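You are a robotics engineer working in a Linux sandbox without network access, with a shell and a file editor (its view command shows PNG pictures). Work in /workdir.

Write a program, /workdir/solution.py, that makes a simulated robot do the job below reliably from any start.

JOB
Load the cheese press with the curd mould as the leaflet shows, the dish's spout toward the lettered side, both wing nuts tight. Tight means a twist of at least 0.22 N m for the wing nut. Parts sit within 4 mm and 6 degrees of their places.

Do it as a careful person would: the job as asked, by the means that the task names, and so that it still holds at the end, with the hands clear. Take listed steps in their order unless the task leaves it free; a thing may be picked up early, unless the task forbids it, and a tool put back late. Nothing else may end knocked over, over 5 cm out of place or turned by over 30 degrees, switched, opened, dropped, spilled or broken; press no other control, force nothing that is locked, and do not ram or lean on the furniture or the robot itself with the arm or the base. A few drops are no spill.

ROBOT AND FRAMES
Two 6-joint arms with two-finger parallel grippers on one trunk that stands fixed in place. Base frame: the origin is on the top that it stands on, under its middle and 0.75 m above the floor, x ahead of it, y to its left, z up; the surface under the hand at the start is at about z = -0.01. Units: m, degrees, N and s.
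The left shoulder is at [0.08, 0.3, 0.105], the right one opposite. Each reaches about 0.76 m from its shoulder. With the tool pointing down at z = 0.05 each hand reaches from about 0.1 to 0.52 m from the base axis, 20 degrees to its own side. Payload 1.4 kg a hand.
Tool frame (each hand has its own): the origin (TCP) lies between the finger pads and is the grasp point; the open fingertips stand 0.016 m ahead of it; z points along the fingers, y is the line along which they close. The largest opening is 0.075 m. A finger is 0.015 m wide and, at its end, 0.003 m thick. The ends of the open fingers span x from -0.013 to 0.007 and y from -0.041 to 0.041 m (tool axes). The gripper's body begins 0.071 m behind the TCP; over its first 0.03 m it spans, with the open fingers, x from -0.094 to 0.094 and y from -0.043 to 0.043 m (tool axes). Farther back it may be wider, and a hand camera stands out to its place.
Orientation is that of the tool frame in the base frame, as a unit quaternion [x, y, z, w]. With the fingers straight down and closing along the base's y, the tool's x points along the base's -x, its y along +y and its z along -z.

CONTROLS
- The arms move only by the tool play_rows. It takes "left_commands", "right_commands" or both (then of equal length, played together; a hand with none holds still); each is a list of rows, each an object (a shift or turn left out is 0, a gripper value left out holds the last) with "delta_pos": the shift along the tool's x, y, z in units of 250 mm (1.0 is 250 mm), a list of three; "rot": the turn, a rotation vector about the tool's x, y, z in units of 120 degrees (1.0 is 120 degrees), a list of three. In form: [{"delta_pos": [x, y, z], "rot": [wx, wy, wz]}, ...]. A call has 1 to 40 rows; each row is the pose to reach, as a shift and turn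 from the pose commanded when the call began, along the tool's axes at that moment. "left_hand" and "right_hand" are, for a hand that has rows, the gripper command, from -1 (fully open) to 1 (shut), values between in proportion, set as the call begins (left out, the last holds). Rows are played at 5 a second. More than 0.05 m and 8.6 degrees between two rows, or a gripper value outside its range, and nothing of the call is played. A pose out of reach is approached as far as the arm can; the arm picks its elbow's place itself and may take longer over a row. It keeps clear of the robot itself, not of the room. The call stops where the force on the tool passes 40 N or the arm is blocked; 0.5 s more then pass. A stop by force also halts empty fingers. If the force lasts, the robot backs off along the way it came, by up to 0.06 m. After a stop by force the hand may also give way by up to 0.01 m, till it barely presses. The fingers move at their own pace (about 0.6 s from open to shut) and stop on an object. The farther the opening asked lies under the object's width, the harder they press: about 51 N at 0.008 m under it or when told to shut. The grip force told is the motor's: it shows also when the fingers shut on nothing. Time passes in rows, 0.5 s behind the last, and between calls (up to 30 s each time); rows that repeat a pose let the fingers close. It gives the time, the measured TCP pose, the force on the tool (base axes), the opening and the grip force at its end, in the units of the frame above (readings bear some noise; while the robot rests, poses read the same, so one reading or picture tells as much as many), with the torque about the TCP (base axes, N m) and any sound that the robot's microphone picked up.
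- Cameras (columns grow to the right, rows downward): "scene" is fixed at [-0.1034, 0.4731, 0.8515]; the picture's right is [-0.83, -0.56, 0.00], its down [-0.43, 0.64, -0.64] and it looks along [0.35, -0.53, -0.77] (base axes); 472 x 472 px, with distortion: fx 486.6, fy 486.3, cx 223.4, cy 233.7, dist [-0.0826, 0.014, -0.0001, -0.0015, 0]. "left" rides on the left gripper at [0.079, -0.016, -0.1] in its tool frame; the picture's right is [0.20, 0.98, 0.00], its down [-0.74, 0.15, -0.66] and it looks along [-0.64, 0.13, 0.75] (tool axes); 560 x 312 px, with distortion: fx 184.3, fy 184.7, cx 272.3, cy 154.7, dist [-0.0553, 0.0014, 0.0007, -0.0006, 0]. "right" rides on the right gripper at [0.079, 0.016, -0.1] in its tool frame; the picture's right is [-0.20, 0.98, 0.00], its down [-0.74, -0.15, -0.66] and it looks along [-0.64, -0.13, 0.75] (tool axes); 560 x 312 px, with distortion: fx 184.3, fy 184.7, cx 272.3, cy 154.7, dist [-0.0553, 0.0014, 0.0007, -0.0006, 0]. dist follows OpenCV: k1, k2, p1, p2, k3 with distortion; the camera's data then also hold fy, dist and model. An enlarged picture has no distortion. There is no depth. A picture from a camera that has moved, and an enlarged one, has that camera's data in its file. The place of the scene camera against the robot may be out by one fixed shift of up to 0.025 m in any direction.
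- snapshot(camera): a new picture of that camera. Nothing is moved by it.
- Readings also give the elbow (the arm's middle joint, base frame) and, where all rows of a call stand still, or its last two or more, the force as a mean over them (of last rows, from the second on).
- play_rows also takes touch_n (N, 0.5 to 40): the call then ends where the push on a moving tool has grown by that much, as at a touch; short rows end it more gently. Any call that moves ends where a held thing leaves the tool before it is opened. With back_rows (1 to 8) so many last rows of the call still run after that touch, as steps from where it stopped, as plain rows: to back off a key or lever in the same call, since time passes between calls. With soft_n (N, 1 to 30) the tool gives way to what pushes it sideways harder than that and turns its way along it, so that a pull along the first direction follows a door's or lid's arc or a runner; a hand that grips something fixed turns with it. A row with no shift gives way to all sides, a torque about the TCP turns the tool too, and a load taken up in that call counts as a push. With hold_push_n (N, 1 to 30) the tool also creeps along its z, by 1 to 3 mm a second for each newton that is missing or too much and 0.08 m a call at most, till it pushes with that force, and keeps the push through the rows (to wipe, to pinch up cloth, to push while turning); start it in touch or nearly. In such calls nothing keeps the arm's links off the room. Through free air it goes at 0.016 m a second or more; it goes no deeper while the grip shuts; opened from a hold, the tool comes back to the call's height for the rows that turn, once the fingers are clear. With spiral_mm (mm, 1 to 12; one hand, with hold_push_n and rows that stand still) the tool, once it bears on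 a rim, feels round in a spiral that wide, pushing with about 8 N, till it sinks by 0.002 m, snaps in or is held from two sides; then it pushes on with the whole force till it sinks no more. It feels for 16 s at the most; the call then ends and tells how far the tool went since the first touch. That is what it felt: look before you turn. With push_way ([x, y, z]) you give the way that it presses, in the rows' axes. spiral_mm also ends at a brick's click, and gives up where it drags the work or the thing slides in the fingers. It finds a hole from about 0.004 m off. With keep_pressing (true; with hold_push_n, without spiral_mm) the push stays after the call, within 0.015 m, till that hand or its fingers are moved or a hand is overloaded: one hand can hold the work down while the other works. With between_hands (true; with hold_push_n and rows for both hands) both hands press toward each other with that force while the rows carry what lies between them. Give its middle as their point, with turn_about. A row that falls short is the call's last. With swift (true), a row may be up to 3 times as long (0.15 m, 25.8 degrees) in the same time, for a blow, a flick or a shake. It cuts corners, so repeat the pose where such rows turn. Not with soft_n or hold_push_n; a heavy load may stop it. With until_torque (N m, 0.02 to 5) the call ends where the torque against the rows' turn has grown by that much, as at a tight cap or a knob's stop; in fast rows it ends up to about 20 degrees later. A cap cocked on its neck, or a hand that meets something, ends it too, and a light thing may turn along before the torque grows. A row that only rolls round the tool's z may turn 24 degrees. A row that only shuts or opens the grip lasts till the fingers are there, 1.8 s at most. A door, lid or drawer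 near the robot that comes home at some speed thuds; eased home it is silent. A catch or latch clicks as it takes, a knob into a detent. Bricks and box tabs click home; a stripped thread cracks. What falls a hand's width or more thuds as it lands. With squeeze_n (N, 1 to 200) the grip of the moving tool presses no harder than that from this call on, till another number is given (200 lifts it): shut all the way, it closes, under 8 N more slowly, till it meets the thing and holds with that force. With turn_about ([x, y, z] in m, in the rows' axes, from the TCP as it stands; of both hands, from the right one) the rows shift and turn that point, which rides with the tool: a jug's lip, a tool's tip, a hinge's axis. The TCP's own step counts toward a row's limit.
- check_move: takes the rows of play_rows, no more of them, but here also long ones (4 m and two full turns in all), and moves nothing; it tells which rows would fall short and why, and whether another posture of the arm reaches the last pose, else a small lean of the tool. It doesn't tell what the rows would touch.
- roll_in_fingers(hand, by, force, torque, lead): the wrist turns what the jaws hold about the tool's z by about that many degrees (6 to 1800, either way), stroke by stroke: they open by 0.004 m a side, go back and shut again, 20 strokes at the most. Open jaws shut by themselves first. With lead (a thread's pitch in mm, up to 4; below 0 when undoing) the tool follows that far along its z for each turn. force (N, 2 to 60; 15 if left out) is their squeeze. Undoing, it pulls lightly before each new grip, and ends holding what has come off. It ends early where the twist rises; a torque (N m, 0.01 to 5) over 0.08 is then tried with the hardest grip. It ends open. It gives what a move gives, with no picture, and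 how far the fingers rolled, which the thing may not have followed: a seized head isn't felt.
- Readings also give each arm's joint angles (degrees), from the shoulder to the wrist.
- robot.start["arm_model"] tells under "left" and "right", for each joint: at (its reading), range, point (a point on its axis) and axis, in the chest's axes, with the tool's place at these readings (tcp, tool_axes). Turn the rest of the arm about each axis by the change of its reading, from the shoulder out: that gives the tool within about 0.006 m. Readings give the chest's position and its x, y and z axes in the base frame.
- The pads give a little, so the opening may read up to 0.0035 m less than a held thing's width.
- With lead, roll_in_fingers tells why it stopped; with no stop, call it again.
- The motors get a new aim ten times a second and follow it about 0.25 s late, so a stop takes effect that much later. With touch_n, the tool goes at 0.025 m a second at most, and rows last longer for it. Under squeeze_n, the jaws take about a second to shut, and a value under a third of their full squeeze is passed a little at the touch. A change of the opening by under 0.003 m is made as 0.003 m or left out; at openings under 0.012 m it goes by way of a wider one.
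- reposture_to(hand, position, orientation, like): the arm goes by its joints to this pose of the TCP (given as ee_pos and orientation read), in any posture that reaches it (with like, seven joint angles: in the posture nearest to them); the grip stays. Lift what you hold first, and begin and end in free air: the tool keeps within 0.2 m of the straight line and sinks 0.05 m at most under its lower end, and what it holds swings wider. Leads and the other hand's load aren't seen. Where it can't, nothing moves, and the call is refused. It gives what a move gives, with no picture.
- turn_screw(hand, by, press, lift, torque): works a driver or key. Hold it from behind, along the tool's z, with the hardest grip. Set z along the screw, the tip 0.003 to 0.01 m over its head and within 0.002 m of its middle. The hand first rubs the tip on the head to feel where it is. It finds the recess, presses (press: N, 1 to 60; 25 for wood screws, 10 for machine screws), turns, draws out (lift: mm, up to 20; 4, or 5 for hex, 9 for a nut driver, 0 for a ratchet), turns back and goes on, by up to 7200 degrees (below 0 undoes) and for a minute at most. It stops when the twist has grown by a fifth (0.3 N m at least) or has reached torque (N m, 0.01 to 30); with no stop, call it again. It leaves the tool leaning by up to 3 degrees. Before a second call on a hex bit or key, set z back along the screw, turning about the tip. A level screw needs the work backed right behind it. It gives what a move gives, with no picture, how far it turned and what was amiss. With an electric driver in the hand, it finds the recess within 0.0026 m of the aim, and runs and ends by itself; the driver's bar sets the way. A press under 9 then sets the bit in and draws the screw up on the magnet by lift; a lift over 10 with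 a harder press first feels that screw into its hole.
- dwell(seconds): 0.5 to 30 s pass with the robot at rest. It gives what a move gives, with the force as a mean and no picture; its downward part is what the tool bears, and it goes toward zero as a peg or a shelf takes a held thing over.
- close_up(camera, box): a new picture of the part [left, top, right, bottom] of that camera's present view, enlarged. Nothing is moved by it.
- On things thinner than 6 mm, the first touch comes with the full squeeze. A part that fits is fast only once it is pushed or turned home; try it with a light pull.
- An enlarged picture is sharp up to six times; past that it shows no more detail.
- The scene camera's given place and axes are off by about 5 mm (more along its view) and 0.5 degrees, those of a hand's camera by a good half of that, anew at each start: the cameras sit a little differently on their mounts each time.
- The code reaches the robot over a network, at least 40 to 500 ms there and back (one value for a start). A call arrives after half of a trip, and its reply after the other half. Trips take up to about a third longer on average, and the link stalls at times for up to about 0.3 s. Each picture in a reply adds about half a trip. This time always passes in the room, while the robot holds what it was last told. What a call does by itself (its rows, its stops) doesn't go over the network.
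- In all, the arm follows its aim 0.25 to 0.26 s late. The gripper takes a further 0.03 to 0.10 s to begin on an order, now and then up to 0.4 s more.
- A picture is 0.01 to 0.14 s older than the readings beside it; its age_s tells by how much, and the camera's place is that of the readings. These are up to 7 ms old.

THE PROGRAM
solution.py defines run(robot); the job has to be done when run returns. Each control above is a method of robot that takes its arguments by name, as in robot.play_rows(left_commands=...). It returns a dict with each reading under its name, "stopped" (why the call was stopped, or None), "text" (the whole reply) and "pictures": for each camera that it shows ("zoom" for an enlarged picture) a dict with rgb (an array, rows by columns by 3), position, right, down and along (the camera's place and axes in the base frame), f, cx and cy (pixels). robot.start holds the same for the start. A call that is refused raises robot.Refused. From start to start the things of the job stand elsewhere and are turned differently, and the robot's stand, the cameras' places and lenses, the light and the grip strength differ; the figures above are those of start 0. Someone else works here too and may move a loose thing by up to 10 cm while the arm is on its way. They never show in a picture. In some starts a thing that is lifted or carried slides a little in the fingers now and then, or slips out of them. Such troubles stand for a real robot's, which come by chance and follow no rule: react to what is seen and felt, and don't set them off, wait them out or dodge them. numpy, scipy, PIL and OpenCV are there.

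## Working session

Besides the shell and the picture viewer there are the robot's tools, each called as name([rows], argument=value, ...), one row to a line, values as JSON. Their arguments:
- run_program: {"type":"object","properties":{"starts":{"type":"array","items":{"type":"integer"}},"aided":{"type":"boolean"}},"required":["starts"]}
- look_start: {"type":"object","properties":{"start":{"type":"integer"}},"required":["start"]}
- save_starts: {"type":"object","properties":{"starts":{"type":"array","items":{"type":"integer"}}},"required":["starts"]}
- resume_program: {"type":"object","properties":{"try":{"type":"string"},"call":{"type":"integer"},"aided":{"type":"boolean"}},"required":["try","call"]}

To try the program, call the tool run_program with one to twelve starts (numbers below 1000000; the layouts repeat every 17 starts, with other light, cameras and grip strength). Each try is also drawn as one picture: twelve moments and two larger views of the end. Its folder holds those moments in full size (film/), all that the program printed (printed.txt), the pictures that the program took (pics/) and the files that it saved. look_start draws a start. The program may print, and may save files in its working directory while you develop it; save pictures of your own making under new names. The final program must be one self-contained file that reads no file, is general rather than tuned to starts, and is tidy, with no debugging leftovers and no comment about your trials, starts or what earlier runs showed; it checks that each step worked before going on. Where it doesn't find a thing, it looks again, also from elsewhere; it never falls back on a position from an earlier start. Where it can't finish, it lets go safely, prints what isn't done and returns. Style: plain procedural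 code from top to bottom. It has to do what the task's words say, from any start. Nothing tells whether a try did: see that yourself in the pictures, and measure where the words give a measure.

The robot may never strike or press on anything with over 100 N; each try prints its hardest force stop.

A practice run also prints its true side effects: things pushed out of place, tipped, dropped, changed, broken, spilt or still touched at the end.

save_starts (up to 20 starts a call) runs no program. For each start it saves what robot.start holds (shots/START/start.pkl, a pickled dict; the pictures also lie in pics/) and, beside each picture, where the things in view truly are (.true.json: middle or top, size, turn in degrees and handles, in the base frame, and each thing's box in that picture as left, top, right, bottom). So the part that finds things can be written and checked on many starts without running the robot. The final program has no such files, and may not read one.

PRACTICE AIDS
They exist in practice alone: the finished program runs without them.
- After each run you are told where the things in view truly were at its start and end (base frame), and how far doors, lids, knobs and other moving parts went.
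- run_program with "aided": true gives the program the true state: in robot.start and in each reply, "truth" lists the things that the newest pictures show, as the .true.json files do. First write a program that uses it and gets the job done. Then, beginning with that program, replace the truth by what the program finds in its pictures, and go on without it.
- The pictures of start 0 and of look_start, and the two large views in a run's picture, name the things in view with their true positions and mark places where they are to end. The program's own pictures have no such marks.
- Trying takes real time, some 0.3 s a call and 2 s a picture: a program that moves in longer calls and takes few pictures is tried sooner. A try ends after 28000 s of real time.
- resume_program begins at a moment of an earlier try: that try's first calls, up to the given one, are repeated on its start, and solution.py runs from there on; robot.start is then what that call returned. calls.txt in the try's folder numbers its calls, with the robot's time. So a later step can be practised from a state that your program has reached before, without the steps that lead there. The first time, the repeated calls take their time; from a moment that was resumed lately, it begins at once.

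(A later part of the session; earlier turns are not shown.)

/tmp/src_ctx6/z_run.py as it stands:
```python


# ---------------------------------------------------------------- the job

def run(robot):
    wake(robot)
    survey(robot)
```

```bash
cd /workdir && cat src/c_vision.py; grep -n "lying" src/b_shapes.py src/e_space.py src/i_choosing.py src/k_screwing.py src/z_run.py
```

```text
# ---------------------------------------------------------------- pictures

ALL_OPEN = np.ones((1, 1), np.float32)  # the mask of a picture in which nothing is blanked out


def make_view(picture):
    """The picture in Lab colours, with its camera's pose and lens."""
    T = np.eye(4)
    u, _, vt = np.linalg.svd(np.array([picture['right'], picture['down'], picture['along']]).T)
    T[:3, :3], T[:3, 3] = u @ vt, picture['position']
    rgb = np.asarray(picture['rgb'], np.float32) / 255
    lab = cv2.GaussianBlur(cv2.cvtColor(rgb, cv2.COLOR_RGB2LAB), (0, 0), 0.9)
    return dict(T=T, lab=lab, f=np.array([picture['f'], picture.get('fy', picture['f'])]),
                centre=np.array([picture['cx'], picture['cy']]), dist=picture.get('dist'), cover=[], open=ALL_OPEN)


def pixel(view, P):
    q = carry(inv(view['T']), P)
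    xy = q[..., :2] / np.maximum(q[..., 2:], 1e-3)
    if view['dist'] is not None:
        r2 = np.minimum(np.sum(xy ** 2, -1, keepdims=True), 5.0)
        xy = xy * (1 + view['dist'][0] * r2 + view['dist'][1] * r2 ** 2)
    return xy * view['f'] + view['centre']


def in_picture(view, uv, border=2):
    h, w = view['lab'].shape[:2]
    return np.all((uv >= border) & (uv < (w - 1 - border, h - 1 - border)), axis=-1)


def sample(image, uv):
    uv = np.asarray(uv, np.float32)
    return cv2.remap(image, uv[..., 0], uv[..., 1], cv2.INTER_LINEAR, borderMode=cv2.BORDER_REPLICATE)


def traced(view, body, T, others=()):
    """The body's visible edge points at pose T: place, pixel, outward normal in the picture, light side."""
    eye = view['T'][:3, 3]
    P, along, out, light = outline(body, carry(inv(T), eye))
    P, along, out = carry(T, P), along @ T[:3, :3].T, out @ T[:3, :3].T
    uv = pixel(view, P)
    shown = in_picture(view, uv, 4)
    if len(P):
        shown &= sample(view['open'], uv[None])[0] > 0.5
    for other, U in list(others) + view['cover']:
        shown &= ~hidden(other, carry(inv(U), eye), carry(inv(U), P))
    way = pixel(view, P + 1e-4 * along) - uv
    normal = unit(way[:, ::-1] * (1, -1))
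    normal *= np.sign(np.sum(normal * (pixel(view, P + 1e-4 * out) - uv), 1) + 1e-12)[:, None]
    return P[shown], uv[shown], normal[shown], light[shown]


def edge_profiles(view, uv, normal, light, reach):
    """Across each edge point: where the picture has edges that run the same way, and how clear they are."""
    s = np.arange(-np.ceil(reach) - 1, np.ceil(reach) + 1.1, 1.0)
    spots = uv[:, None] + normal[:, None] * s[:, None]
    side = 1.5 * normal[:, None, ::-1] * (1, -1)
    a, b, c = (sample(view['lab'], spots + k * side) for k in (-1, 0, 1))
    across = np.gradient(a + b + c, axis=1) / 3
    size = np.linalg.norm(across, axis=2)
    lengthwise = np.linalg.norm(c - a, axis=2) / 3
    clear = size ** 2 / (size ** 2 + 1.5 ** 2 + 3 * lengthwise ** 2) * (0.6 + 0.4 * size / (size + 5))
    clear *= np.where(light[:, None] * across[..., 0] < 0, 0.1, 1.0) * sample(view['open'], spots)
    left, mid, right = size[:, :-2], size[:, 1:-1], size[:, 2:]
    peak = (mid >= left) & (mid > right) & in_picture(view, spots[:, 1:-1], 1)
    where = s[1:-1] + np.clip(0.5 * (right - left) / np.maximum(2 * mid - left - right, 1e-6), -0.5, 0.5)
    return where, clear[:, 1:-1] * peak


def spread_of(across, up, tilt, yaw):
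    """The covariance of a pose that may be off by so many m and degrees."""
    return np.diag(np.maximum([across, across, up, tilt, tilt, yaw], 1e-5) ** 2)


def refine(views, body, T, cov, reach=0.006, others=(), anchor=None):
    """Fits the body's edges to the pictures from pose T on; cov tells how far it may be from anchor.

    Gives the pose, the share of its edges that were found, and the information
    that the pictures hold on the pose.
    """
    anchor = T if anchor is None else anchor
    prior = np.linalg.inv(cov)
    share, info = 0.0, np.zeros((6, 6))
    for width in np.r_[np.geomspace(reach, 0.0008, 5), 0.0004]:
        rows = []
        for view in views:
            P, uv, normal, light = traced(view, body, T, others)
            if len(P) < 4:
                continue
            rate = np.stack([np.sum((pixel(view, P + 1e-4 * e) - uv) * normal, 1) / 1e-4 for e in np.eye(3)], 1)
            J = np.c_[rate, np.radians(np.cross(P - T[:3, 3], rate))]
            spread = np.maximum(0.5 * width * np.linalg.norm(rate, axis=1), 0.8)
            rows.append((J, spread, *edge_profiles(view, uv, normal, light, min(2.5 * spread.max() + 1, 60))))
        if not rows:
            return T, 0.0, np.zeros((6, 6))
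        step, offset = np.zeros(6), gap(anchor, T)
        for _ in range(8):
            info, pull, found = np.zeros((6, 6)), np.zeros(6), []
            for J, spread, where, clear in rows:
                miss = where - (J @ step)[:, None]
                vote = clear * np.exp(-0.5 * (miss / spread[:, None]) ** 2)
                total = vote.sum(1)
                weight = total / (total + 0.3) / (3 * spread ** 2)
                info += J.T @ (J * weight[:, None])
                pull += J.T @ (weight * np.sum(vote * miss, 1) / (total + 1e-9))
                found.append(np.max(clear * np.exp(-0.5 * (miss / (spread[:, None] + 0.4)) ** 4), 1))
            step += np.linalg.solve(info + prior, pull - prior @ (offset + step))
        T, share = nudged(T, step), float(np.mean(np.concatenate(found)))
    return T, share, info


def agreement(view, body, T, others=()):
    """The share of the body's edges that the picture shows within a millimetre of pose T."""
    _, uv, normal, light = traced(view, body, T, others)
    if len(uv) < 4:
        return 0.0
    reach = max(1.2, 0.001 * view['f'][0] / np.linalg.norm(T[:3, 3] - view['T'][:3, 3]))
    where, clear = edge_profiles(view, uv, normal, light, 1.5 * reach)
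    return float(np.sum(np.max(clear * np.exp(-0.5 * (where / reach) ** 2), 1)) / (len(uv) + 5))


def slide(view, body, T, span, turned=(0,), others=(), keep=3):
    """The best few poses for the body's edges within span of T, shifted level and turned about the vertical."""
    scale = view['f'][0] / np.linalg.norm(T[:3, 3] - view['T'][:3, 3])
    pitch = max(span / 14, 1.2 / scale)
    lab = cv2.GaussianBlur(view['lab'], (0, 0), max(0.5, 0.25 * pitch * scale))
    field = cv2.GaussianBlur(edge_field(lab), (0, 0), 0.5 * pitch * scale)
    n = int(np.ceil(span / pitch))
    grid = np.stack(np.meshgrid(*[np.arange(-n, n + 1) * pitch] * 2, [0.0]), -1).reshape(-1, 3)
    boundless = dict(view, lab=np.empty((10 ** 5, 10 ** 5, 0)), centre=view['centre'] + 5e4, open=ALL_OPEN)
    tried = []
    for angle in turned:
        U = nudged(T, np.r_[0, 0, 0, 0, 0, angle])
        P, _, normal, _ = traced(boundless, body, U, others)
        if len(P) < 8:
            continue
        P, normal = P[::len(P) // 150 + 1], normal[::len(P) // 150 + 1]
        uv = pixel(view, P + grid[:, None])
        double = np.c_[normal[:, 0] ** 2 - normal[:, 1] ** 2, 2 * normal[:, 0] * normal[:, 1]]
        score = np.mean(np.sum(sample(field, uv) * double, 2) * in_picture(view, uv) * sample(view['open'], uv), 1)
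        tried += [(score[k], np.r_[grid[k], 0, 0, angle]) for k in np.argsort(-score)[:40]]
    best = []
    for _, step in sorted(tried, key=lambda t: -t[0]):
        if all(np.linalg.norm(step[:2] - b[:2]) > 2.5 * pitch or abs(step[5] - b[5]) > 12 for b in best):
            best.append(step)
            if len(best) == keep:
                break
    return [nudged(T, step) for step in best]


def edge_field(lab):
    """Thin edges as vectors of twice their direction's angle, so that either light side counts alike."""
    gx, gy = (cv2.Sobel(lab, cv2.CV_32F, *k, scale=0.125) for k in ((1, 0), (0, 1)))
    field = np.dstack([np.sum(gx * gx - gy * gy, 2), np.sum(2 * gx * gy, 2)])
    power = np.sum(gx * gx + gy * gy, 2)
    return field / (power + cv2.GaussianBlur(power, (0, 0), 3) + 1.0)[..., None]


def plan_view(view, z, pitch):
    """The picture as seen from straight above, true for things at height z, and each cell's place."""
    X, Y = np.meshgrid(np.arange(-0.15, 0.80, pitch), np.arange(-0.92, 0.92, pitch))
    P = np.dstack([X, Y, np.full_like(X, z)])
    uv = pixel(view, P)
    seen = in_picture(view, uv) & (carry(inv(view['T']), P)[..., 2] > 0.03)
    scale = view['f'][0] / abs(view['T'][2, 3] - z)
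    return sample(cv2.GaussianBlur(view['lab'], (0, 0), max(0.3, 0.25 * pitch * scale)), uv), seen, P


def redness(lab):
    return 100 * (lab[..., 1] + lab[..., 2] / 2) / (lab[..., 0] + 16)


def likeness(kind, lab):
    """From 0 to 1, how well colours suit the part's top."""
    L, a, b = lab[..., 0], lab[..., 1], lab[..., 2]
    chroma = np.hypot(a, b)
    if kind == 'follower':
        return np.clip((-b - 10) / 12, 0, 1)
    if standing(kind) == 'nut':
        return np.clip((b - 16) / 16, 0, 1) * np.clip((b - a) / 12, 0, 1)
    if standing(kind) in ('dish', 'mould'):
        return np.clip((L - 25) / 25, 0, 1) * np.clip((38 - chroma) / 14, 0, 1) * np.clip((b + 25) / 10, 0, 1)
    if kind == 'block-lying':
        return np.clip((redness(lab) - 20) / 20, 0, 1)
    if standing(kind) == 'block':
        return np.clip((a + b + 4) / 10, 0, 1)
    return np.clip((a + b - 2) / 12, 0, 1) * np.clip((L - 15) / 15, 0, 1)


# The height of each part's clearest level outline, and the turns that are searched.
OUTLINES = dict(press=(0.030, range(-90, 90, 4)), dish=(0.020, [0]), mould=(0.080, [0]), follower=(0.008, [0]),
                block=(0.050, [0]), bar=(0.018, range(-90, 90, 3)), nut=(0.011, [0]))
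OUTLINES.update({'block-lying': (0.024, [0]), 'mould-lying': (0.0425, [0])})


def sightings(view, kind, count, near=None):
    """The likeliest poses of a part anywhere on the table, best first; those near a given place count for more."""
    z, turned = OUTLINES[kind]
    pitch = 0.002 if kind in ('nut', 'block') else 0.003
    lab, seen, P = plan_view(view, z, pitch)
    colour = likeness(kind, lab).astype(np.float32)
    blots = {'nut': (lab[..., 2] + 30 * colour, 17), 'block-lying': (redness(lab), 35),
             'mould-lying': (lab[..., 0] - redness(lab), 45)}
    if kind in blots:
        tint, cells = blots[kind]
        tint = np.where(seen, tint, 0).astype(np.float32)
        specks = cv2.morphologyEx(tint, cv2.MORPH_TOPHAT, np.ones((cells, cells), np.uint8))
        best = cv2.GaussianBlur(specks, (0, 0), cells / 5)
        angle = np.zeros_like(best)
    else:
        field = cv2.GaussianBlur(edge_field(lab) * seen[..., None], (0, 0), 0.8).astype(np.float32)
        e = SHAPES[kind]['edges']
        e = e[(np.abs(e[:, 2] - z) < 0.0045) & (e[:, 5] == 0)]
        if kind == 'dish':
            e = e[np.hypot(e[:, 0], e[:, 1]) < 0.059]
        n = int(np.hypot(e[:, 0], e[:, 1]).max() / pitch) + 2
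        best, angle = np.zeros(seen.shape, np.float32), np.zeros(seen.shape)
        for a in turned:
            R = turn(z=a)
            cells = np.round(carry(R, e[:, :3]) / pitch).astype(int) + n
            across = 2 * (np.arctan2(e[:, 4], e[:, 3]) + np.radians(a + 90))
            score = 0
            for k, part in enumerate((np.cos(across), np.sin(across))):
                kernel = np.zeros((2 * n + 1, 2 * n + 1), np.float32)
                np.add.at(kernel, (cells[:, 1], cells[:, 0]), part / len(e))
                score = score + cv2.filter2D(field[..., k], -1, kernel, borderType=cv2.BORDER_CONSTANT)
            angle[score > best] = a
            best = np.maximum(best, score)
        best = best * (0.2 + 0.8 * cv2.blur(colour, (9, 9)))
    best = best * seen * (np.hypot(P[..., 0] - 0.06, np.abs(P[..., 1]) - 0.3) < 0.70)
    if near is not None:
        best = best * (0.3 + np.exp(-np.sum((P - near) ** 2, 2) / 0.25 ** 2))
    found = []
    for _ in range(count):
        k = np.unravel_index(np.argmax(best), best.shape)
        if best[k] <= 0:
            break
        found.append(shift(*P[k][:2]) @ turn(z=angle[k]))
        best[np.linalg.norm(P - P[k], axis=2) < 0.035] = 0
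    return found


src/b_shapes.py:128:FALLEN = {'block-lying': shift(-0.025, 0, 0.024) @ turn(y=90), 'block-upturned': shift(z=0.05) @ turn(y=180),
src/b_shapes.py:129:          'mould-lying': shift(-0.04, 0, 0.0425) @ turn(y=90),
src/b_shapes.py:130:          'nut-lying': shift(z=0.0048) @ turn(y=112) @ shift(z=-0.015) @ turn(z=90),
src/b_shapes.py:133:SHAPES['block-lying'] = toppled('block', [ring(0.0238, z, n=48) for z in (-0.0001, 0.05)]
src/b_shapes.py:134:                                + [tube((0, 0, 0.002), (0, 0, 0.048), 0.024, pitch=0.003)], FALLEN['block-lying'])
src/b_shapes.py:135:SHAPES['mould-lying'] = toppled('mould', [ring(0.0425, z) for z in (-0.0001, 0.08)]
src/b_shapes.py:136:                                + [tube((0, 0, 0.002), (0, 0, 0.078), 0.0425, pitch=0.003)], FALLEN['mould-lying'])
src/b_shapes.py:138:SHAPES.update({kind: toppled('nut', FLANGE + wing_edges(), FALLEN[kind]) for kind in ('nut-lying', 'nut-upturned')})
src/i_choosing.py:20:              (('block-lying', 0.012, 0.07, 90), ('block-upturned', 0.02, 0.07, 180),
src/i_choosing.py:21:               ('nut-lying', 0.0005, 0.06, 180), ('nut-upturned', 0.003, 0.06, 180))})
```

```bash
cd /workdir && sed -n 1,140p src/e_space.py; cat src/z_run.py
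```

```text
# ---------------------------------------------------------------- room to move
# A solid is a frame and an upright prism in it: the half sides a and b of its
# plan, the radius by which that is rounded outward, and its height.

THINGS = {}
BULK = dict(
    press=[(shift(), 0.07, 0.13, 0, 0.034), (shift(), 0.012, 0.155, 0, 0.008)]
    + [(shift(y=y), 0, 0, 0.004, ROD_TOP) for y in RODS],
    dish=[(shift(), 0, 0, 0.058, 0.02), (shift(0.073, 0, 0.011), 0.015, 0.011, 0, 0.009)],
    mould=[(shift(), 0, 0, 0.0425, 0.08)],
    follower=[(shift(), 0, 0, 0.038, 0.008), (shift(), 0, 0, 0.011, 0.028)],
    block=[(shift(), 0, 0, 0.024, 0.05)],
    bar=[(shift(), 0.019, 0.12, 0, 0.018)],
    nut=[(shift(), 0, 0, 0.012, 0.013), (shift(z=0.003), 0.0195, 0, 0.002, 0.0205)],
    leaflet=[(BOARD @ shift(0.03), 0.035, 0.215, 0, 0.3), (shift(0.095), 0.1, 0.215, 0, 0.01)])
BULK.update({kind: [(T @ frame, *sizes) for frame, *sizes in BULK[kind.split('-')[0]]] for kind, T in FALLEN.items()})
PARTS = ('dish', 'mould', 'follower', 'block', 'bar', 'first nut', 'second nut')
PLACED = []
MARGIN = 0.028  # the room that is kept on the way from place to place


def kind_of(name):
    return name.split()[-1]


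def standing(name):
    return name.split('-')[0]


def pose_of(name):
    return next((tool(hand) @ arm['hold'] for hand, arm in ARMS.items() if arm['load'] == name), THINGS[name])


def height_of(name):
    return skin(kind_of(name), np.eye(4))[:, 2].max()


def beam(p, q, radius):
    """A round solid from p to q."""
    z = unit(np.subtract(q, p))
    x = unit(np.cross(z, (0.1, 1.0, 0.01)))
    T = shift(*p)
    T[:3, :3] = np.c_[x, np.cross(z, x), z]
    return T, 0, 0, radius, np.linalg.norm(np.subtract(q, p))


def arm_beams(hand, q=None):
    q = ARMS[hand]['q'] if q is None else q
    places = carry(stand(hand), links(hand, q + ERRORS['mean'][ARMS[hand]['offsets']])[0])
    ends = carry(tool(hand, q), [(-0.044, 0, -0.2), (-0.044, 0, -0.09), (-0.02, 0, -0.03), (-0.09, 0, -0.078),
                                 (0.005, 0, -0.078), (0.1, 0, -0.11)])
    return [beam(places[0], places[1], 0.045), beam(places[1] + 0.02 * UP, places[2], 0.05),
            beam(places[2], places[3], 0.045), beam(ends[0], ends[1], 0.04), beam(ends[1], ends[2], 0.05),
            beam(ends[3], ends[4], 0.045), beam(ends[1], ends[5], 0.015)]


def fixtures(more=0.0):
    """The camera's pole and the arms' feet, their upright parts thicker by more."""
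    here = stand()
    found = [(here @ shift(z=-0.01), 0, 0, 0.058, 0.055), beam(*carry(here, [(0, 0, 0), (-0.01, 0, 0.12)]), 0.04),
             beam(*carry(here, [(0, 0, 0.05), (-0.1, 0, 0.6)]), 0.035 + more)]
    for hand in HANDS:
        foot = here @ shift(*ARMS[hand]['foot'], -0.01)
        found += [(foot, 0.037, 0.1, 0, 0.028), (foot, 0, 0, 0.048 + more, 0.15)]
    return found


def solids(hand=None, skip=()):
    """Everything that the hand must keep clear of, but for the things in skip."""
    found = fixtures(0.01) + [beam for other in HANDS if hand not in (None, other) for beam in arm_beams(other)]
    if 'table' not in skip:
        found.append((shift(z=-0.1), 2, 2, 0, 0.1))
    for name, T in THINGS.items():
        if name not in skip:
            found += [(T @ frame, *sizes) for frame, *sizes in BULK[kind_of(name)]]
    return found


def distance(P, obstacles):
    """How far each of the points lies outside the solids."""
    result = np.full(P.shape[:-1], 1.0, np.float32)
    P = P.astype(np.float32)
    for T, a, b, radius, height in obstacles:
        U = inv(T).astype(np.float32)
        x, y, z = (P @ U[k, :3] + U[k, 3] for k in range(3))
        x, y = np.abs(x) - a, np.abs(y) - b
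        side = np.hypot(np.maximum(x, 0), np.maximum(y, 0)) + np.minimum(np.maximum(x, y), 0) - radius
        end = np.maximum(-z, z - height)
        outside = np.hypot(np.maximum(side, 0), np.maximum(end, 0))
        result = np.minimum(result, outside + np.minimum(np.maximum(side, end), 0))
    return result


def finger_balls(opening):
    half = [(0.0005, 0.0015, 0.012, 0.004), (0.002, 0.002, 0.002, 0.005), (-0.009, 0.001, 0.001, 0.005),
            (0.001, 0.003, -0.013, 0.007), (-0.02, 0.002, -0.014, 0.006), (-0.002, 0.006, -0.031, 0.01),
            (-0.033, 0.003, -0.031, 0.008), (-0.006, 0.011, -0.052, 0.014), (-0.05, 0.003, -0.049, 0.01),
            (-0.075, 0.003, -0.058, 0.01)]
    return np.array([(x, s * (opening / 2 + y), z, r) for x, y, z, r in half for s in (1, -1)])


def body_balls(hand):
    eye = ARMS[hand]['mount'][:3, 3]
    return np.array([(x, y, -0.077, 0.014) for x in np.linspace(-0.082, -0.005, 5)
                     for y in (-0.031, -0.01, 0.01, 0.031)]
                    + [(-0.045, 0, z, 0.033) for z in (-0.11, -0.14, -0.17)]
                    + [(x, eye[1] * (x + 0.02) / 0.1, -0.113, 0.012) for x in (-0.005, 0.015, 0.035, 0.055, 0.072)]
                    + [(0.088, eye[1], -0.11, 0.02)])


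def skin(kind, T):
    """Points, as balls without a radius, all over a part at pose T."""
    points = []
    for frame, a, b, radius, height in BULK[kind]:
        plan = np.array([(u, v) for u in np.linspace(-a - radius, a + radius, int((a + radius) / 0.011) + 2)
                         for v in np.linspace(-b - radius, b + radius, int((b + radius) / 0.011) + 2)])
        core = np.clip(plan, (-a, -b), (a, b))
        plan = core + unit(plan - core) * np.minimum(np.linalg.norm(plan - core, axis=1, keepdims=True), radius)
        points += [carry(frame, np.c_[plan, np.full(len(plan), z)])
                   for z in np.linspace(0, height, int(height / 0.04) + 2)]
    points = carry(T, np.vstack(points))
    return np.c_[points, np.zeros(len(points))]


def ball_room(T, balls, obstacles):
    """For each tool pose T, the least room that the balls riding on it leave."""
    P = balls[:, :3] @ np.swapaxes(T[..., :3, :3], -1, -2) + T[..., None, :3, 3]
    return (distance(P, obstacles) - balls[:, 3]).min(-1)


def arm_room(hand, q, obstacles):
    """For each row of joint readings, the least room around the gripper's body and the arm's links."""
    places = carry(stand(hand), links(hand, q + ERRORS['mean'][ARMS[hand]['offsets']])[0])
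    shoulder, elbow, wrist, bend = (places[..., k:k + 1, :] for k in range(4))
    T, balls = tool(hand, q), body_balls(hand)
    motor = bend + 0.06 * unit(np.cross(T[..., None, :3, 2], np.cross(bend - wrist, wrist - elbow)))
    on_links = np.concatenate([elbow + (wrist - elbow) * np.linspace(0, 1, 6)[:, None], bend, motor], -2)
    P = balls[:, :3] @ np.swapaxes(T[..., :3, :3], -1, -2) + T[..., None, :3, 3]
    upper = elbow - shoulder
    nearest = shoulder + upper * np.clip(np.sum((P - shoulder) * upper, -1) / ARMS[hand]['upper'] ** 2, 0, 1)[..., None]


# ---------------------------------------------------------------- the job

def put_down_here(robot, hand):
    """Lowers what the hand holds straight down till it rests on something, and lets go."""
    name = ARMS[hand]['load']
    body, obstacles = skin(kind_of(name), pose_of(name))[:, :3], solids(skip=[name])
    drop = next(z for z in np.arange(0, 1, 0.002) if distance(body - z * UP, obstacles).min() <= 0)
    glide(robot, hand, shift(z=-drop) @ tool(hand), 0.15, free=False)
    let_go(robot, hand)


def withdraw(robot):
    """Sets down what is still held and takes the hands clear."""
    with suppress(Trouble, robot.Refused):
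        empty_hands(robot)
    for hand in sorted(HANDS, key=lambda hand: ARMS[hand]['load'] is None):
        with suppress(Trouble, robot.Refused):
            if ARMS[hand]['load']:
                put_down_here(robot, hand)
            park(robot, hand)


def run(robot):
    wake(robot)
    try:
        survey(robot)
        for name in PARTS[:5]:
            bring(robot, name, place, seated)
        pair_nuts()
        for name in PARTS[5:]:
            bring(robot, name, start_thread, run_down)
        tighten(robot)
    except Exception as trouble:
        undone = [f'placing the {name}' for name in PARTS if name not in PLACED] + ['tightening the nuts']
        print(f'Stopped, because {trouble}. Not done: {", ".join(undone)}.')
    withdraw(robot)
```

```bash
cd /workdir && for s in 1; do awk -F'[][]' '$2>160 && $2<260' runs/040_start$s/log.txt | cut -c1-200; done; for s in 13 67 8 4 7; do echo == $s; tail -22 runs/040_start$s/log.txt | cut -c1-200; done
```

```text
[ 166.2] DROP [(89, [0.188, 0.325, 0.042], -162.0)]
[ 166.2] CHECKPOINT drop1 call 63
[ 166.2]  fit_part #25 mould share 0.16 step [-1.3  3.3 -0.4  0.1 -0.2  0. ]
[ 166.2]   hollow_shows True 0.38
[ 166.2]  fit_part #25 mould-lying share 0.76 step [ -0.8   0.4  -7.9   0.6  -0.  108. ]
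[ 166.2] recognise scene mould [('mould-lying', '[191.2 331.4   0. ] y108.0 t0.0')]
[ 170.3]  jaws left 0.000 -> 0.0000 46N call 67
[ 177.2]  travel left q[-55. -40. 130.  75.  80.  20.] miss [-1.1  0.3 -0.2  0.1  0.1  0.3]
[ 177.2]   fit_part #26 mould-lying share 0.72 step [-3.4 10.   0.7  1.3  0.6  0.6]
[ 177.2]  observe mould-lying True [-145.3   59.4   -0.2] y112.4 t0.0
[ 187.9]  settle left off 0.8 [-0.6  0.5 -0.5 -0.1  0.1  0.3]
[ 189.9]   glide left True miss [ 1.   0.3  1.6  0.6 -0.2 -0.3] F[-1.  2.  1.]
[ 189.9]  settle left off 1.4 [ 1.   0.3  1.6  0.6 -0.2 -0.3]
[ 205.5]  glide left True miss [-0.2  0.6  0.1 -0.   0.2  0.4] F[-3. -0. -4.]
[ 214.2]  travel left q[-130.   12.   67.   82.   90.    0.] miss [-2.7  0.3  0.4  0.2  0.4 -0.2]
[ 214.2]  forget mould
[ 214.2] tip_up done
[ 214.2] TIPPED [(89, [0.195, 0.304, 0.041], -161.0)]
[ 214.2]  fit_part #29 mould share 0.16 step [-0.3  2.9 -1.5 -0.  -0.2 -0. ]
[ 214.2]   hollow_shows True 0.36
[ 214.2]  fit_part #29 mould-lying share 0.77 step [  0.    0.9  -7.9   0.7  -0.  108.3]
[ 214.2] recognise scene mould [('mould-lying', '[198.  310.9   0. ] y108.3 t0.0')]
[ 217.9]  jaws left 0.000 -> 0.0000 46N call 80
[ 225.0]  travel left q[-51. -29. 125.  81.  79.  24.] miss [ 0.6  2.4  0.2  0.4 -0.2  0. ]
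[ 225.0]   fit_part #30 mould-lying share 0.82 step [-1.3  0.6 -1.7 -0.   0.3  0.1]
[ 225.0]  observe mould-lying True [-136.4   38.9   -0. ] y112.8 t0.0
[ 230.7]  settle left off 0.6 [ 0.2 -0.3  0.7 -0.1  0.1 -0.2]
[ 232.7]   glide left True miss [-0.8 -0.1  0.9  0.1 -0.1  0.3] F[-1. -1.  1.]
[ 232.7]  settle left off 0.9 [-0.8 -0.1  0.9  0.1 -0.1  0.3]
[ 246.0]  glide left True miss [-0.8 -0.3 -1.4  0.1  0.8  0. ] F[-2.  2. -2.]
[ 254.6]  travel left q[-130.   12.   67.   82.   90.    0.] miss [-1.7  1.   2.   0.4  0.7  0. ]
[ 254.6]  forget mould
[ 254.6] tip_up done
[ 254.6] TIPPED [(89, [0.203, 0.279, 0.041], -160.0)]
[ 254.6]  fit_part #33 mould share 0.17 step [-1.5  1.4  0.6  0.   0.1  0. ]
[ 254.6]   hollow_shows False 0.34
[ 254.6]  fit_part #33 mould-lying share 0.78 step [ -1.2  -0.5  -8.3  -0.    0.7 -70.6]
[ 254.6] recognise scene mould [('mould-lying', '[205.8 285.5   0. ] y-70.6 t0.0')]
[ 258.3]  jaws left 0.000 -> 0.0000 46N call 92
== 13
[ 173.0]  fit_part #32 mould share 0.07 step [ 1.5 -7.  -1.2 -0.   0.  -0. ]
[ 173.0]  fit_part #32 mould-lying share 0.00 step [ 2.7 20.4  0.1 -0.   0.1  1.9]
[ 173.0] recognise scene mould []
[ 173.0]  fit_part #33 mould share 0.07 step [-2.5 -0.4 -0.5  0.   0.  -0. ]
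[ 173.0]  fit_part #33 mould-lying share 0.00 step [ -3.8   6.6 -12.4  -0.1   0.3 139.5]
[ 173.0] recognise scene mould []
[ 173.0]  fit_part #34 mould share 0.08 step [-6.   1.2  0.7  0.  -0.1 -0. ]
[ 173.0]  fit_part #34 mould-lying share 0.00 step [-15.8  39.4 -12.1  -0.1   0.3 139.5]
[ 173.0] recognise scene mould []
[ 173.0]  fit_part #35 mould share 0.09 step [-12.    6.    1.9  -0.   -0.1   0. ]
[ 173.0]  fit_part #35 mould-lying share 0.00 step [-7.8 33.9  1.  -0.1  0.  89.8]
[ 173.0] recognise scene mould []
[ 189.8] travel right q[ 30.   8.  87.  76.  61. 108.] miss [-0.4  0.8 -1.7 -0.3  0.1 -0.1]
[ 189.8]  fit_press #36 press share 0.64 step [ 0.1  3.7 -0.1  0.7  2.8 -3.7]
[ 189.8] sight_press True [ 0.7 -0.3 -0.2  0.3  1.5 -3.8]
[ 191.5] jaws right 0.075 -> 0.0749 0N call 82
[ 194.4] travel right q[ 38.  -7. 114.  71.  69. 103.] miss [-2.  -1.5  2.7  0.2  0.1  0.4]
[ 194.4]  fit_part #38 mould share 0.51 step [-0.5  0.8  3.6 -0.  -0.2  0. ]
[ 194.4]  fit_part #38 mould-lying share 0.00 step [ 4.6  0.4 -1.  -0.   0.  82.5]
[ 194.4] recognise scene mould [('mould', '[323.5 250.8   0. ] y0.0 t0.0')]
[ 206.4] travel right q[-130.   12.   67.   82.   90.    0.] miss [-1.3 -1.4  4.  -0.4  0.1 -0. ]
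[ 206.4] AFTER [(89, [0.144, 0.01, 0.036], -130.0)]
== 67
[ 636.9] recognise scene mould []
[ 636.9]  fit_part #302 mould share 0.09 step [ 0.6  6.   2.3 -0.   0.   0. ]
[ 636.9]   hollow_shows False 0.01
[ 636.9]  fit_part #302 mould-lying share 0.32 step [ 23.5 -11.2   0.5   0.    0.   64.2]
[ 636.9] recognise scene mould []
[ 636.9]  fit_part #303 mould share 0.12 step [-11.7   1.9  -2.    0.   -0.1   0. ]
[ 636.9]  fit_part #303 mould-lying share 0.00 step [-19.1   6.    0.3  -0.1  -0.3 136.3]
[ 636.9] recognise scene mould []
[ 636.9]  fit_part #305 mould share 0.55 step [ 7.9 -3.5  6.2  0.4 -4.  -3.4]
[ 636.9]  fit_part #305 mould-lying share 0.00 step [  2.6   6.4   0.3   2.1  -7.9 145.8]
[ 636.9] recognise left mould [('mould', '[253.9 237.5   0. ] y-3.4 t0.0')]
[ 636.9] best_grip mould 0.1 left b0 o20
[ 644.7] jaws left 0.020 -> 0.0197 0N call 409
[ 654.3]  travel left q[ 13.  -8. 117.  73.  83. -29.] miss [ 1.8 -0.8 -1.2 -0.  -0.3 -0.4]
[ 654.3]   fit_part #306 mould share 0.33 step [13.3 26.2 -2.2  1.9 -2.1 -1.7]
[ 654.3]  observe mould False [-46.4 217.9   0. ] y-5.0 t0.0
[ 654.3]   fit_part #307 mould share 0.35 step [ 7.4 24.6  1.5  0.6  1.4  0.7]
[ 654.3]  observe mould False [-46.4 217.9   0. ] y-5.0 t0.0
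[ 654.3]  forget mould
[ 654.3] take mould False
[ 667.4] travel left q[-130.   12.   67.   82.   90.   -0.] miss [ 0.3 -2.3  0.7 -0.4 -0.3  0.4]
[ 667.4] AFTER [(22, [0.418, 0.081, 0.05], 37.0)]
== 8
[ 208.4]  settle left off 0.7 [ 0.3 -0.1  1.   0.1 -0.1 -0.2]
[ 208.4]   fit_part #37 mould share 0.77 step [ 0.5  0.4 -0.4  0.   0.1  0. ]
[ 208.4]  observe mould True [140.9 258.8  -0. ] y0.8 t0.0
[ 210.7]   jaws left 0.000 -> 0.0058 58N call 76
[ 213.4]  glide left True miss [ -8.3  -1.7 -10.5  -0.1   2.7  -0.2] F[-1.  1. -6.]
[ 213.4]   fit_part #38 mould share 0.78 step [-2.9  0.8  0.5 -0.3 -0.5  2.9]
[ 213.4]  check_hold True part [128.1 258.2  28.3] y3.5 t2.3
[ 213.4] take mould True
[ 213.4] DROPAT [440.4 380.6  65. ] y-112.8 t62.0
[ 225.0] travel left q[  5. -17. 140.   4. 118. -14.] miss [-13.6  -0.5 -16.7  -0.4   5.   -0.6]
[ 226.9] jaws left 0.050 -> 0.0496 0N call 81
[ 228.8] glide left True miss [-0.5 -1.9 -0.7 -0.3  0.  -0.2] F[ 0.  2. -1.]
[ 230.8] glide left True miss [-0.  -0.4  1.6 -0.  -0.3  0. ] F[-0. -0. -1.]
[ 230.8] forget mould
[ 239.2] travel left q[-100.   12.   67.   82.   90.   -0.] miss [-2.5 -1.6  1.7  0.3  0.3  0.2]
[ 250.0] DROP [(0, [0.471, 0.354, 0.037], -130.0)]
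[ 250.0] CHECKPOINT drop1 call 85
[ 250.0]  fit_part #41 mould share 0.76 step [ 7.   1.3 -5.6  0.1  0.2 -0. ]
[ 250.0]   hollow_shows False 0.06
[ 250.0]  fit_part #41 mould-lying share 0.46 step [ 5.  -2.5 -4.1 -0.1  0.1 57. ]
[ 250.0] recognise scene mould [('mould', '[445.  386.3   0. ] y-0.0 t0.0')]
[ 250.0] AFTER [(0, [0.471, 0.354, 0.037], -130.0)]
== 4
[ 420.5]  observe mould True [-197.3  143.4    0. ] y-3.2 t0.0
[ 422.4]   glide right True miss [-0.3  1.5 -0.8 -0.1  0.   0.3] F[-1.  0.  2.]
[ 422.4]  settle right off 1.5 [-0.3  1.5 -0.8 -0.1  0.   0.3]
[ 422.4]   fit_part #145 mould share 0.80 step [-1.1 -0.4  0.  -0.1  0.2 -0.1]
[ 422.4]  observe mould True [-197.8  143.4    0. ] y-3.2 t0.1
[ 423.9]   glide right True miss [ 0.2  1.2 -0.3  0.3 -0.1 -0.1] F[1. 2. 2.]
[ 423.9]  settle right off 1.3 [ 0.2  1.2 -0.3  0.3 -0.1 -0.1]
[ 426.1]  glide right True miss [ 0.6  0.6  0.2  0.2  0.  -0.2] F[-0.  0.  1.]
[ 426.1]  settle right off 0.9 [ 0.6  0.6  0.2  0.2  0.  -0.2]
[ 426.1]   fit_part #146 mould share 0.74 step [ 0.1  1.4  0.3  0.1 -0.   0. ]
[ 426.1]  observe mould True [-197.8  144.     0.1] y-3.2 t0.0
[ 428.0]   jaws right 0.000 -> 0.0053 52N call 220
[ 430.5]  glide right True miss [ 0.5 -0.7 -2.7 -0.7  0.3  0. ] F[-0.  0. -5.]
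[ 430.5]   fit_part #147 mould share 0.80 step [ 1.2  1.4  0.4 -0.3 -0.4  0.9]
[ 430.5]  check_hold True part [-196.2  143.5   37.8] y-2.3 t0.9
[ 430.5] take mould True
[ 430.5] DROPAT [161.1 -89.1  65. ] y-31.5 t62.0
[ 438.7] travel right q[124. -40. 149.  62. 155.  98.] miss [ -8.4  -2.1 -13.1  -1.9   3.2   0.6]
[ 440.4] jaws right 0.050 -> 0.0498 0N call 224
[ 440.4] TROUBLE the right arm cannot reach so far
[ 455.2] travel right q[-130.   12.   67.   82.   90.   -0.] miss [-1.  -0.   1.4 -0.3  0.7 -0.1]
[ 455.2] AFTER [(0, [0.207, -0.085, 0.037], -98.0)]
== 7
[ 279.8]   fit_part #81 mould share 0.77 step [-1.  -0.5  0.1 -0.1 -0.   0.1]
[ 279.8]  observe mould True [-175.8   67.8    0. ] y-1.6 t0.0
[ 281.7]   jaws right 0.000 -> 0.0053 51N call 132
[ 284.2]  glide right True miss [ 0.5 -5.4 -6.4 -1.7  0.2 -0.3] F[-0. -0. -6.]
[ 284.2]   fit_part #82 mould share 0.76 step [ 4.2  3.7  0.9  1.2  0.8 -2.1]
[ 284.2]  check_hold True part [-171.9   64.7   33.7] y-3.9 t1.2
[ 284.2] take mould True
[ 284.2] DROPAT [135.4  -9.1  65. ] y-101.1 t62.0
[ 292.8]  note STOP stopped in row 36 (right hand): the arm was blocked; the commanded pose is now the measured one | time: 292.8 left_ee_pos: [-0.1585, 0.5571, 0.231] left_orientation: [0.894, -0.414
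[ 293.8]  steady stopped in row 36 (right hand): the arm was blocked; the commanded pose is now the measured one
[ 294.7] TROUBLE the right arm was stopped
[ 294.7] stopover mould 0.4 [ 270. -420.    0.] y0.0 t0.0
[ 303.4] travel right q[-39.  -5. 104.  76.  90.  23.] miss [ 0.4 -2.3 -2.8 -0.4  1.  -0.1]
[ 303.4]  fit_part #83 mould share 0.79 step [-0.2 -0.  -0.2 -0.   0.1 -0. ]
[ 303.4] check_hold True part [ -38.2 -325.5   66.3] y-100.9 t1.1
[ 305.9]  glide right True miss [-0.3 -1.8 -1.9 -0.3  0.6  0. ] F[ 0.  1. -0.]
[ 305.9] settle right off 2.8 [-0.3 -1.8 -1.9 -0.3  0.6  0. ]
[ 308.0] glide right True miss [-1.2 -1.2  3.  -0.2  0.5  0. ] F[ 1. -0.  4.]
[ 309.5] jaws right 0.020 -> 0.0201 0N call 142
[ 312.0] glide right True miss [-0.9  0.7  0.2  0.2  0.1 -0.2] F[ 0.  0. -2.]
[ 318.2] travel right q[-115.   11.   68.   81.   90.    0.] miss [-2.3  1.7 -0.6  0.2  0.1 -0.2]
[ 318.2] AFTER [(0, [0.281, -0.416, 0.033], 87.0)]
```

```bash
cd /workdir && cat dev/r1.py; cat dev/log.py; cat dev/trace.py; cat tools/b.sh; sed -n 1,125p src/i_choosing.py
```

```text
def run(robot):
    try:
        resume(robot,'/workdir/runs/034_start40/state_bar.pkl')
        for h in HANDS: steady(robot,h,ARMS[h]['q']+ARMS[h]['sag']);ARMS[h]['parked']=False
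        LAST_SEEN['first nut']=seat_of('first nut')[:3,3]*(1,1,0)
        far=max(PARTS[5:],key=lambda n:THINGS[n][0,3]);THINGS['second nut']=THINGS[far];del THINGS['first nut']
        bring(robot,'first nut',start_thread,lambda robot,n:bool(reach_nut(robot,n)))
    except Exception: log(traceback.format_exc())
    save()
import pickle,time,traceback
np.set_printoptions(precision=4,suppress=True,linewidth=200)
LOGF=open('log.txt','w')
def log(*a): print('[%6.1f]'%NOW.get('time',0),*a,file=LOGF,flush=True)
def mm(g): return (np.asarray(g)*[1e3,1e3,1e3,1,1,1][:len(g)]).round(1)
VIEWS=[]
def keep(tag,view,**more):
    VIEWS.append(dict(more,tag=tag,n=NPIC[0],view={k:v for k,v in view.items() if k not in('lab','rgb')},rgb=cv2.imencode('.jpg',(view['rgb']*255).round().astype(np.uint8),[cv2.IMWRITE_JPEG_QUALITY,94])[1],things=dict(THINGS),errors=dict(ERRORS),arms=pickle.loads(pickle.dumps(ARMS)),truth=NOW.get('truth')))
NPIC=[0]
def save(): pickle.dump(VIEWS,open('views.pkl','wb'))
_make_view=make_view
def make_view(p): return dict(_make_view(p),rgb=np.asarray(p['rgb'],np.float32)/255)
import functools,copy
DEPTH=[0]
def tr(name,show):
    f=globals()[name]
    @functools.wraps(f)
    def w(*a,**k):
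        DEPTH[0]+=1
        try: r=f(*a,**k)
        finally: DEPTH[0]-=1
        try:
            s=show(r,*a,**k)
            if s is not None: log(' '*DEPTH[0]+name,s)
        except Exception: log('trace',name,traceback.format_exc())
        return r
    globals()[name]=w
def pose(T): return '%s y%.1f t%.1f'%(mm(T[:3,3]),yaw_of(T),tilt_of(T))
def _pic(r,robot,camera,*a,**k):
    r['n']=len(VIEWS);keep(camera,r,fits=[]);return None
tr('close_up',_pic);tr('snapshot',_pic)
def _fit(r,views,name,T,cov,*a,**k):
    for v in views: VIEWS[v['n']]['fits'].append((name,T,cov,r[0],r[1],v['T']))
    return '#%s %s share %.2f step %s'%(','.join(str(v['n']) for v in views),name,r[1],mm(gap(T,r[0])))
tr('fit_part',_fit)
tr('fit_press',lambda r,views,cov:_fit(r,views,'press',THINGS['press'],cov))
CALLS=[0]
def _note(r,reply):
    CALLS[0]+=1
    if reply.get('stopped'): return 'STOP %s | %s'%(reply['stopped'],reply['text'][:300].replace('\n',' '))
    for k in reply:
        if 'sound' in k and reply[k]: return 'SOUND %s'%reply[k]
tr('note',_note)
def F(h): return 'F%s'%np.round(NOW[h+'_contact_force'])
tr('settle',lambda r,robot,h,T,*a,**k:'%s off %.1f %s'%(h,r*1e3,mm(gap(T,tool(h)))))
tr('glide',lambda r,robot,h,T,*a,**k:'%s %s miss %s %s'%(h,r,mm(gap(T,tool(h))),F(h)))
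tr('ease',lambda r,robot,h,q,free=True,**k:None if free else '%s miss %s %s'%(h,mm(gap(tool(h,q),tool(h))),F(h)))
tr('travel',lambda r,robot,h,q,*a,**k:'%s q%s miss %s'%(h,q.round(0),mm(gap(tool(h,q),tool(h)))))
tr('jaws',lambda r,robot,h,o,*a,**k:'%s %.3f -> %.4f %.0fN call %d'%(h,o,ARMS[h]['opening'],NOW[h+'_grip_force'],CALLS[0]))
tr('check_hold',lambda r,robot,h,*a,**k:'%s part %s'%(r,pose(inv(THINGS['press'])@tool(h)@ARMS[h]['hold'])))
tr('observe',lambda r,h,n,*a,**k:'%s %s %s'%(n,r,pose(inv(THINGS['press'])@THINGS[n])))
tr('recognise',lambda r,v,n,T:'%s %s %s'%(v['camera'],n,[(k,pose(THINGS[k])) for k in THINGS if standing(k)==n]))
tr('raised',lambda r,n:'%s %.1f %s'%(n,r[0],r[1] is not None and pose(r[1])))
tr('hollow_shows',lambda r,v,n,T:None if r is None else '%s %.2f'%(r,agreement(v,HOLLOW[standing(n)][0],T,hiders(n))))
tr('tip_up',lambda r,robot:'done')
tr('find_press',lambda r,robot,c:'%s %s %s'%(c,r,[(k,pose(T)) for k,T in THINGS.items()]))
tr('sight_press',lambda r,robot,h,*a:'%s %s'%(r,ERRORS['mean'][ARMS[h]['offsets']].round(1)))
tr('best_grip',lambda r,n,*a,**k:'%s %.1f %s b%.0f o%.0f'%(n,r[0],r[1],np.degrees(np.arcsin(r[2][2,0])),r[3]*1e3))
tr('take',lambda r,robot,n,*a:'%s %s'%(n,r))
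tr('sink',lambda r,robot,h,seat,d:'%s lifted %.1f of %.0f'%(r,1e3*lifted(h,seat),1e3*d))
tr('stir',lambda r,robot,h,T,rad:'%s %s'%(mm(gap(T,pose_of(ARMS[h]['load']))),F(h)))
tr('shows_seated',lambda r,robot,h,n:'%s %s %s'%(n,r,[t for t in truths() if n in t[0]]))
tr('stopover',lambda r,n:'%s %.1f %s'%(n,r[0],r[1] is not None and pose(r[1])))
tr('forget',lambda r,n:n)
tr('lookout',lambda r,h,T:'%s'%mm(gap(T,tool(h,r)@ARMS[h]['hold'])))
def _init(self,*a): log('TROUBLE',*a);Exception.__init__(self,*a)
Trouble.__init__=_init
tr('steady',lambda r,robot,h,a:ARMS[h]['halt'])
def checkpoint(tag):
    log('CHECKPOINT',tag,'call',CALLS[0]-1)
    pickle.dump(dict(ARMS=ARMS,ERRORS=ERRORS,THINGS=THINGS,CAMERAS={k:dict(v,lab=v['lab'][...,:0],rgb=None) for k,v in CAMERAS.items()},PLACED=PLACED),open('state_%s.pkl'%tag.replace(' ','_'),'wb'))
def resume(robot,path):
    S=pickle.load(open(path,'rb'))
    for k,v in S.items(): globals()[k].extend(v) if k=='PLACED' else globals()[k].update(v)
    note(robot.start)
def truths():
    return [(t['name'],t['centre'],t['yaw']) for t in NOW.get('truth') or []]
tr('shift_bar',lambda r,robot,h,*a:'%s %s %s'%(r,pose(inv(THINGS['press'])@pose_of('bar')),[t for t in truths() if 'bar' in t[0]]))
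tr('sight_rod',lambda r,robot,h,*a:'part %s'%pose(inv(THINGS['press'])@tool(h)@ARMS[h]['hold']))
tr('shut_on',lambda r,*a:None if r else 'False')
#!/bin/sh
cd /workdir; tools/build.sh src/z_run.py dev/log.py dev/trace.py dev/nlib.py ${1:-dev/e9.py}
# ---------------------------------------------------------------- choosing a grip

TIP = 0.016
# What a part goes on, how high above that one's foot, and how far it slides down into or over it.
SEAT = dict(dish=('press', 0.0285, 0.0055), mould=('dish', 0.0025, 0.005), follower=('mould', 0.054, 0.026),
            block=('follower', 0.008, 0.020), bar=('press', 0.143, 0.027), nut=('press', ROD_TOP, 0.0))
ANY_TURN = np.arange(0, 360, 10.0)
ALIKE = dict(dish=[0.0], mould=ANY_TURN, follower=ANY_TURN, block=ANY_TURN, bar=[0.0, 180.0], nut=[0.0, 180.0])
# Where the fingertips take a part (they close along y), how far open they come, and how poor a choice that is.
TAKEN = dict(
    dish=[(turn(z=a) @ shift(0.0571, 0, 0.009) @ turn(z=flip) @ shift(-0.005), 0.016, 0)
          for a in range(35, 330, 10) for flip in (90, -90)],
    mould=[(shift(0.0412, 0, 0.062) @ turn(z=flip) @ shift(-0.005), 0.02, 0) for flip in (90, -90)],
    follower=[(shift(z=0.0115), 0.038, 0)],
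    block=[(shift(z=0.028), 0.07, 0)],
    bar=[(shift(0, y, 0.004) @ turn(z=90), 0.06, (y / 0.04) ** 2) for y in (-0.03, -0.015, 0, 0.015, 0.03)],
    nut=[(shift(z=0.0055) @ turn(z=a), 0.036 + abs(a) / 2000, (a / 15) ** 2) for a in (-12, 0, 12)]
    + [(shift(z=0.007) @ turn(z=90), 0.06, 3.0)])
TAKEN.update({kind: [(shift(z=z) @ turn(z=a), opening, 0) for a in range(0, 360, step)] for kind, z, opening, step in
              (('block-lying', 0.012, 0.07, 90), ('block-upturned', 0.02, 0.07, 180),
               ('nut-lying', 0.0005, 0.06, 180), ('nut-upturned', 0.003, 0.06, 180))})
ALIKE.update({kind: [0.0] for kind in FALLEN})


def leaning(degrees):
    """The tool over its fingertips, leaning about the closing line where the pads bear."""
    return shift(z=0.005) @ DOWN @ turns(1, degrees) @ shift(z=0.005 - TIP)


def grips(kind):
    """The tool's poses in the part's frame, leaning about the closing line; their openings; their poorness."""
    found = [(place @ leaning(lean), opening, poor + (lean / 25) ** 2)
             for place, opening, poor in TAKEN[kind] for lean in range(-45, 36, 5)]
    return [np.array(column) for column in zip(*found)]


def seat_of(name):
    """Where the part is to end. The lettered side of the press is its -x side."""
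    kind = kind_of(name)
    support, height, _ = SEAT[kind]
    T = (upright(THINGS[support]) if support in PLACED + ['press'] else seat_of(support)) @ shift(z=height)
    if kind == 'nut':
        return T @ shift(y=RODS[PARTS.index(name) - 5])
    if kind in ('mould', 'follower'):
        return shift(*np.clip(THINGS['press'][:2, 3] - T[:2, 3], -0.0008, 0.0008)) @ T
    return T @ turn(z=180) if kind == 'dish' else T


def strain(hand, name, tools, opening, rise, skip=()):
    """How awkward each of the tool poses is for holding the part, there and up to rise above."""
    arm = ARMS[hand]
    q = angles(hand, np.array([shift(z=z) @ tools for z in (0, rise / 2, rise)]))
    over = np.maximum(q[..., 3] - arm['range'][1, 3] + 3, 0)
    loose = spare(hand, q - over[..., None] * np.eye(6)[3]).min(0)
    tipped = over.max(0) / (6 if name == 'bar' and skip else 1.5)
    able = (loose > 1.5) & (tipped < 3) & (np.abs(tools[..., 2, 1]) < 0.5)
    q = q[:, able]
    room = np.minimum(arm_room(hand, q, solids(skip=[name])),
                      ball_room(tool(hand, q), finger_balls(opening), solids(skip=[name, 'table', *skip])) + 0.006)
    result = np.full(loose.shape, np.inf)
    result[able] = 4 * np.exp(-loose[able] / 4) + tipped[able] ** 2 + 12 * np.exp(-room.min(0, initial=1) / 0.007) \
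        + (np.linalg.norm(tools[able][:, :2, 3] - arm['foot'], axis=1) / 0.55) ** 4 \
        + sum(4 * np.exp(-(np.abs(q[0] - bad).max(1) / 12) ** 2) for bad in arm['shunned'])
    return result


def over_swing(found, half):
    """From the strains at ANY_TURN (rows), the worst in a swing by half to either side of each."""
    return np.max([np.roll(found, k, 0) for k in range(-half // 10, half // 10 + 1)], 0)


def strains(hand, name, T, turned, seated=False):
    """The strain for each of the part's turns at T (rows) and each grip (columns)."""
    kind = kind_of(name)
    G, openings, _ = grips(kind)
    rise, skip = (SEAT[kind][2] + 0.006, ['mould']) if seated else (0.03, [])
    found = strain(hand, name, T @ turns(2, turned)[:, None] @ G, openings.max(), rise, skip)
    return over_swing(found, 40) if kind == 'nut' and seated else found


def best_grip(name, goal, turned, seated):
    """The least strain to take the part and set it at goal; the hand, its tool's pose in the part, its opening."""
    kind, found = kind_of(name), []
    G, openings, poor = grips(kind)
    for hand in HANDS:
        taking = strains(hand, name, THINGS[name], ALIKE[kind])
        total = taking + strains(hand, name, goal, turned, seated).min(0) + poor
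        m, n = np.unravel_index(np.argmin(total), total.shape)
        found.append((total[m, n], hand, turn(z=ALIKE[kind][m]) @ G[n], openings[n]))
    return min(found, key=lambda choice: choice[0])


def end_turns(name):
    return ANY_TURN if kind_of(name) == 'nut' else ALIKE[kind_of(name)]


def free_spots(name):
    """Clear places on the table, those first that lie on the part's way to the press."""
    spots = corners(np.arange(0.15, 0.46, 0.06), np.arange(-0.54, 0.55, 0.06), [0])
    obstacles = solids(skip=[name, 'table']) + [(THINGS['press'], 0.11, 0.03, 0, 0.03)]
    spots = spots[distance(spots + 0.01 * UP, obstacles) > 0.05]
    way = np.linalg.norm(spots - THINGS[name][:3, 3], axis=1) + np.linalg.norm(spots - THINGS['press'][:3, 3], axis=1)
    return spots[np.argsort(way)[:30]]


def raised(name):
    """A pose on the table, turned so far that the fallen part drops onto its foot from it, and the strain of that.

    If no grip allows that where it lies, the pose is one that merely lies better.
    """
    kind, best = kind_of(name), (np.inf, None)
    G, openings, poor = grips(kind)
    for hand in HANDS:
        taking = strains(hand, name, THINGS[name], [0.0]) + poor
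        for spot, angle in product(free_spots(name)[:12], (0, 65, 70, 75, 80)):
            T = turn(y=-angle)
            poses = shift(*spot - skin(kind, T)[:, 2].min() * UP) @ turns(2, np.arange(0, 360, 20.0)) @ T
            setting = strain(hand, name, poses[:, None] @ G, openings[0], 0.03)
            total = (taking + setting).min(1) + min(80 - angle, 35) / 4
            if total.min() < best[0]:
                best = total.min(), poses[np.argmin(total)]
    return best


def stopover(name):
```

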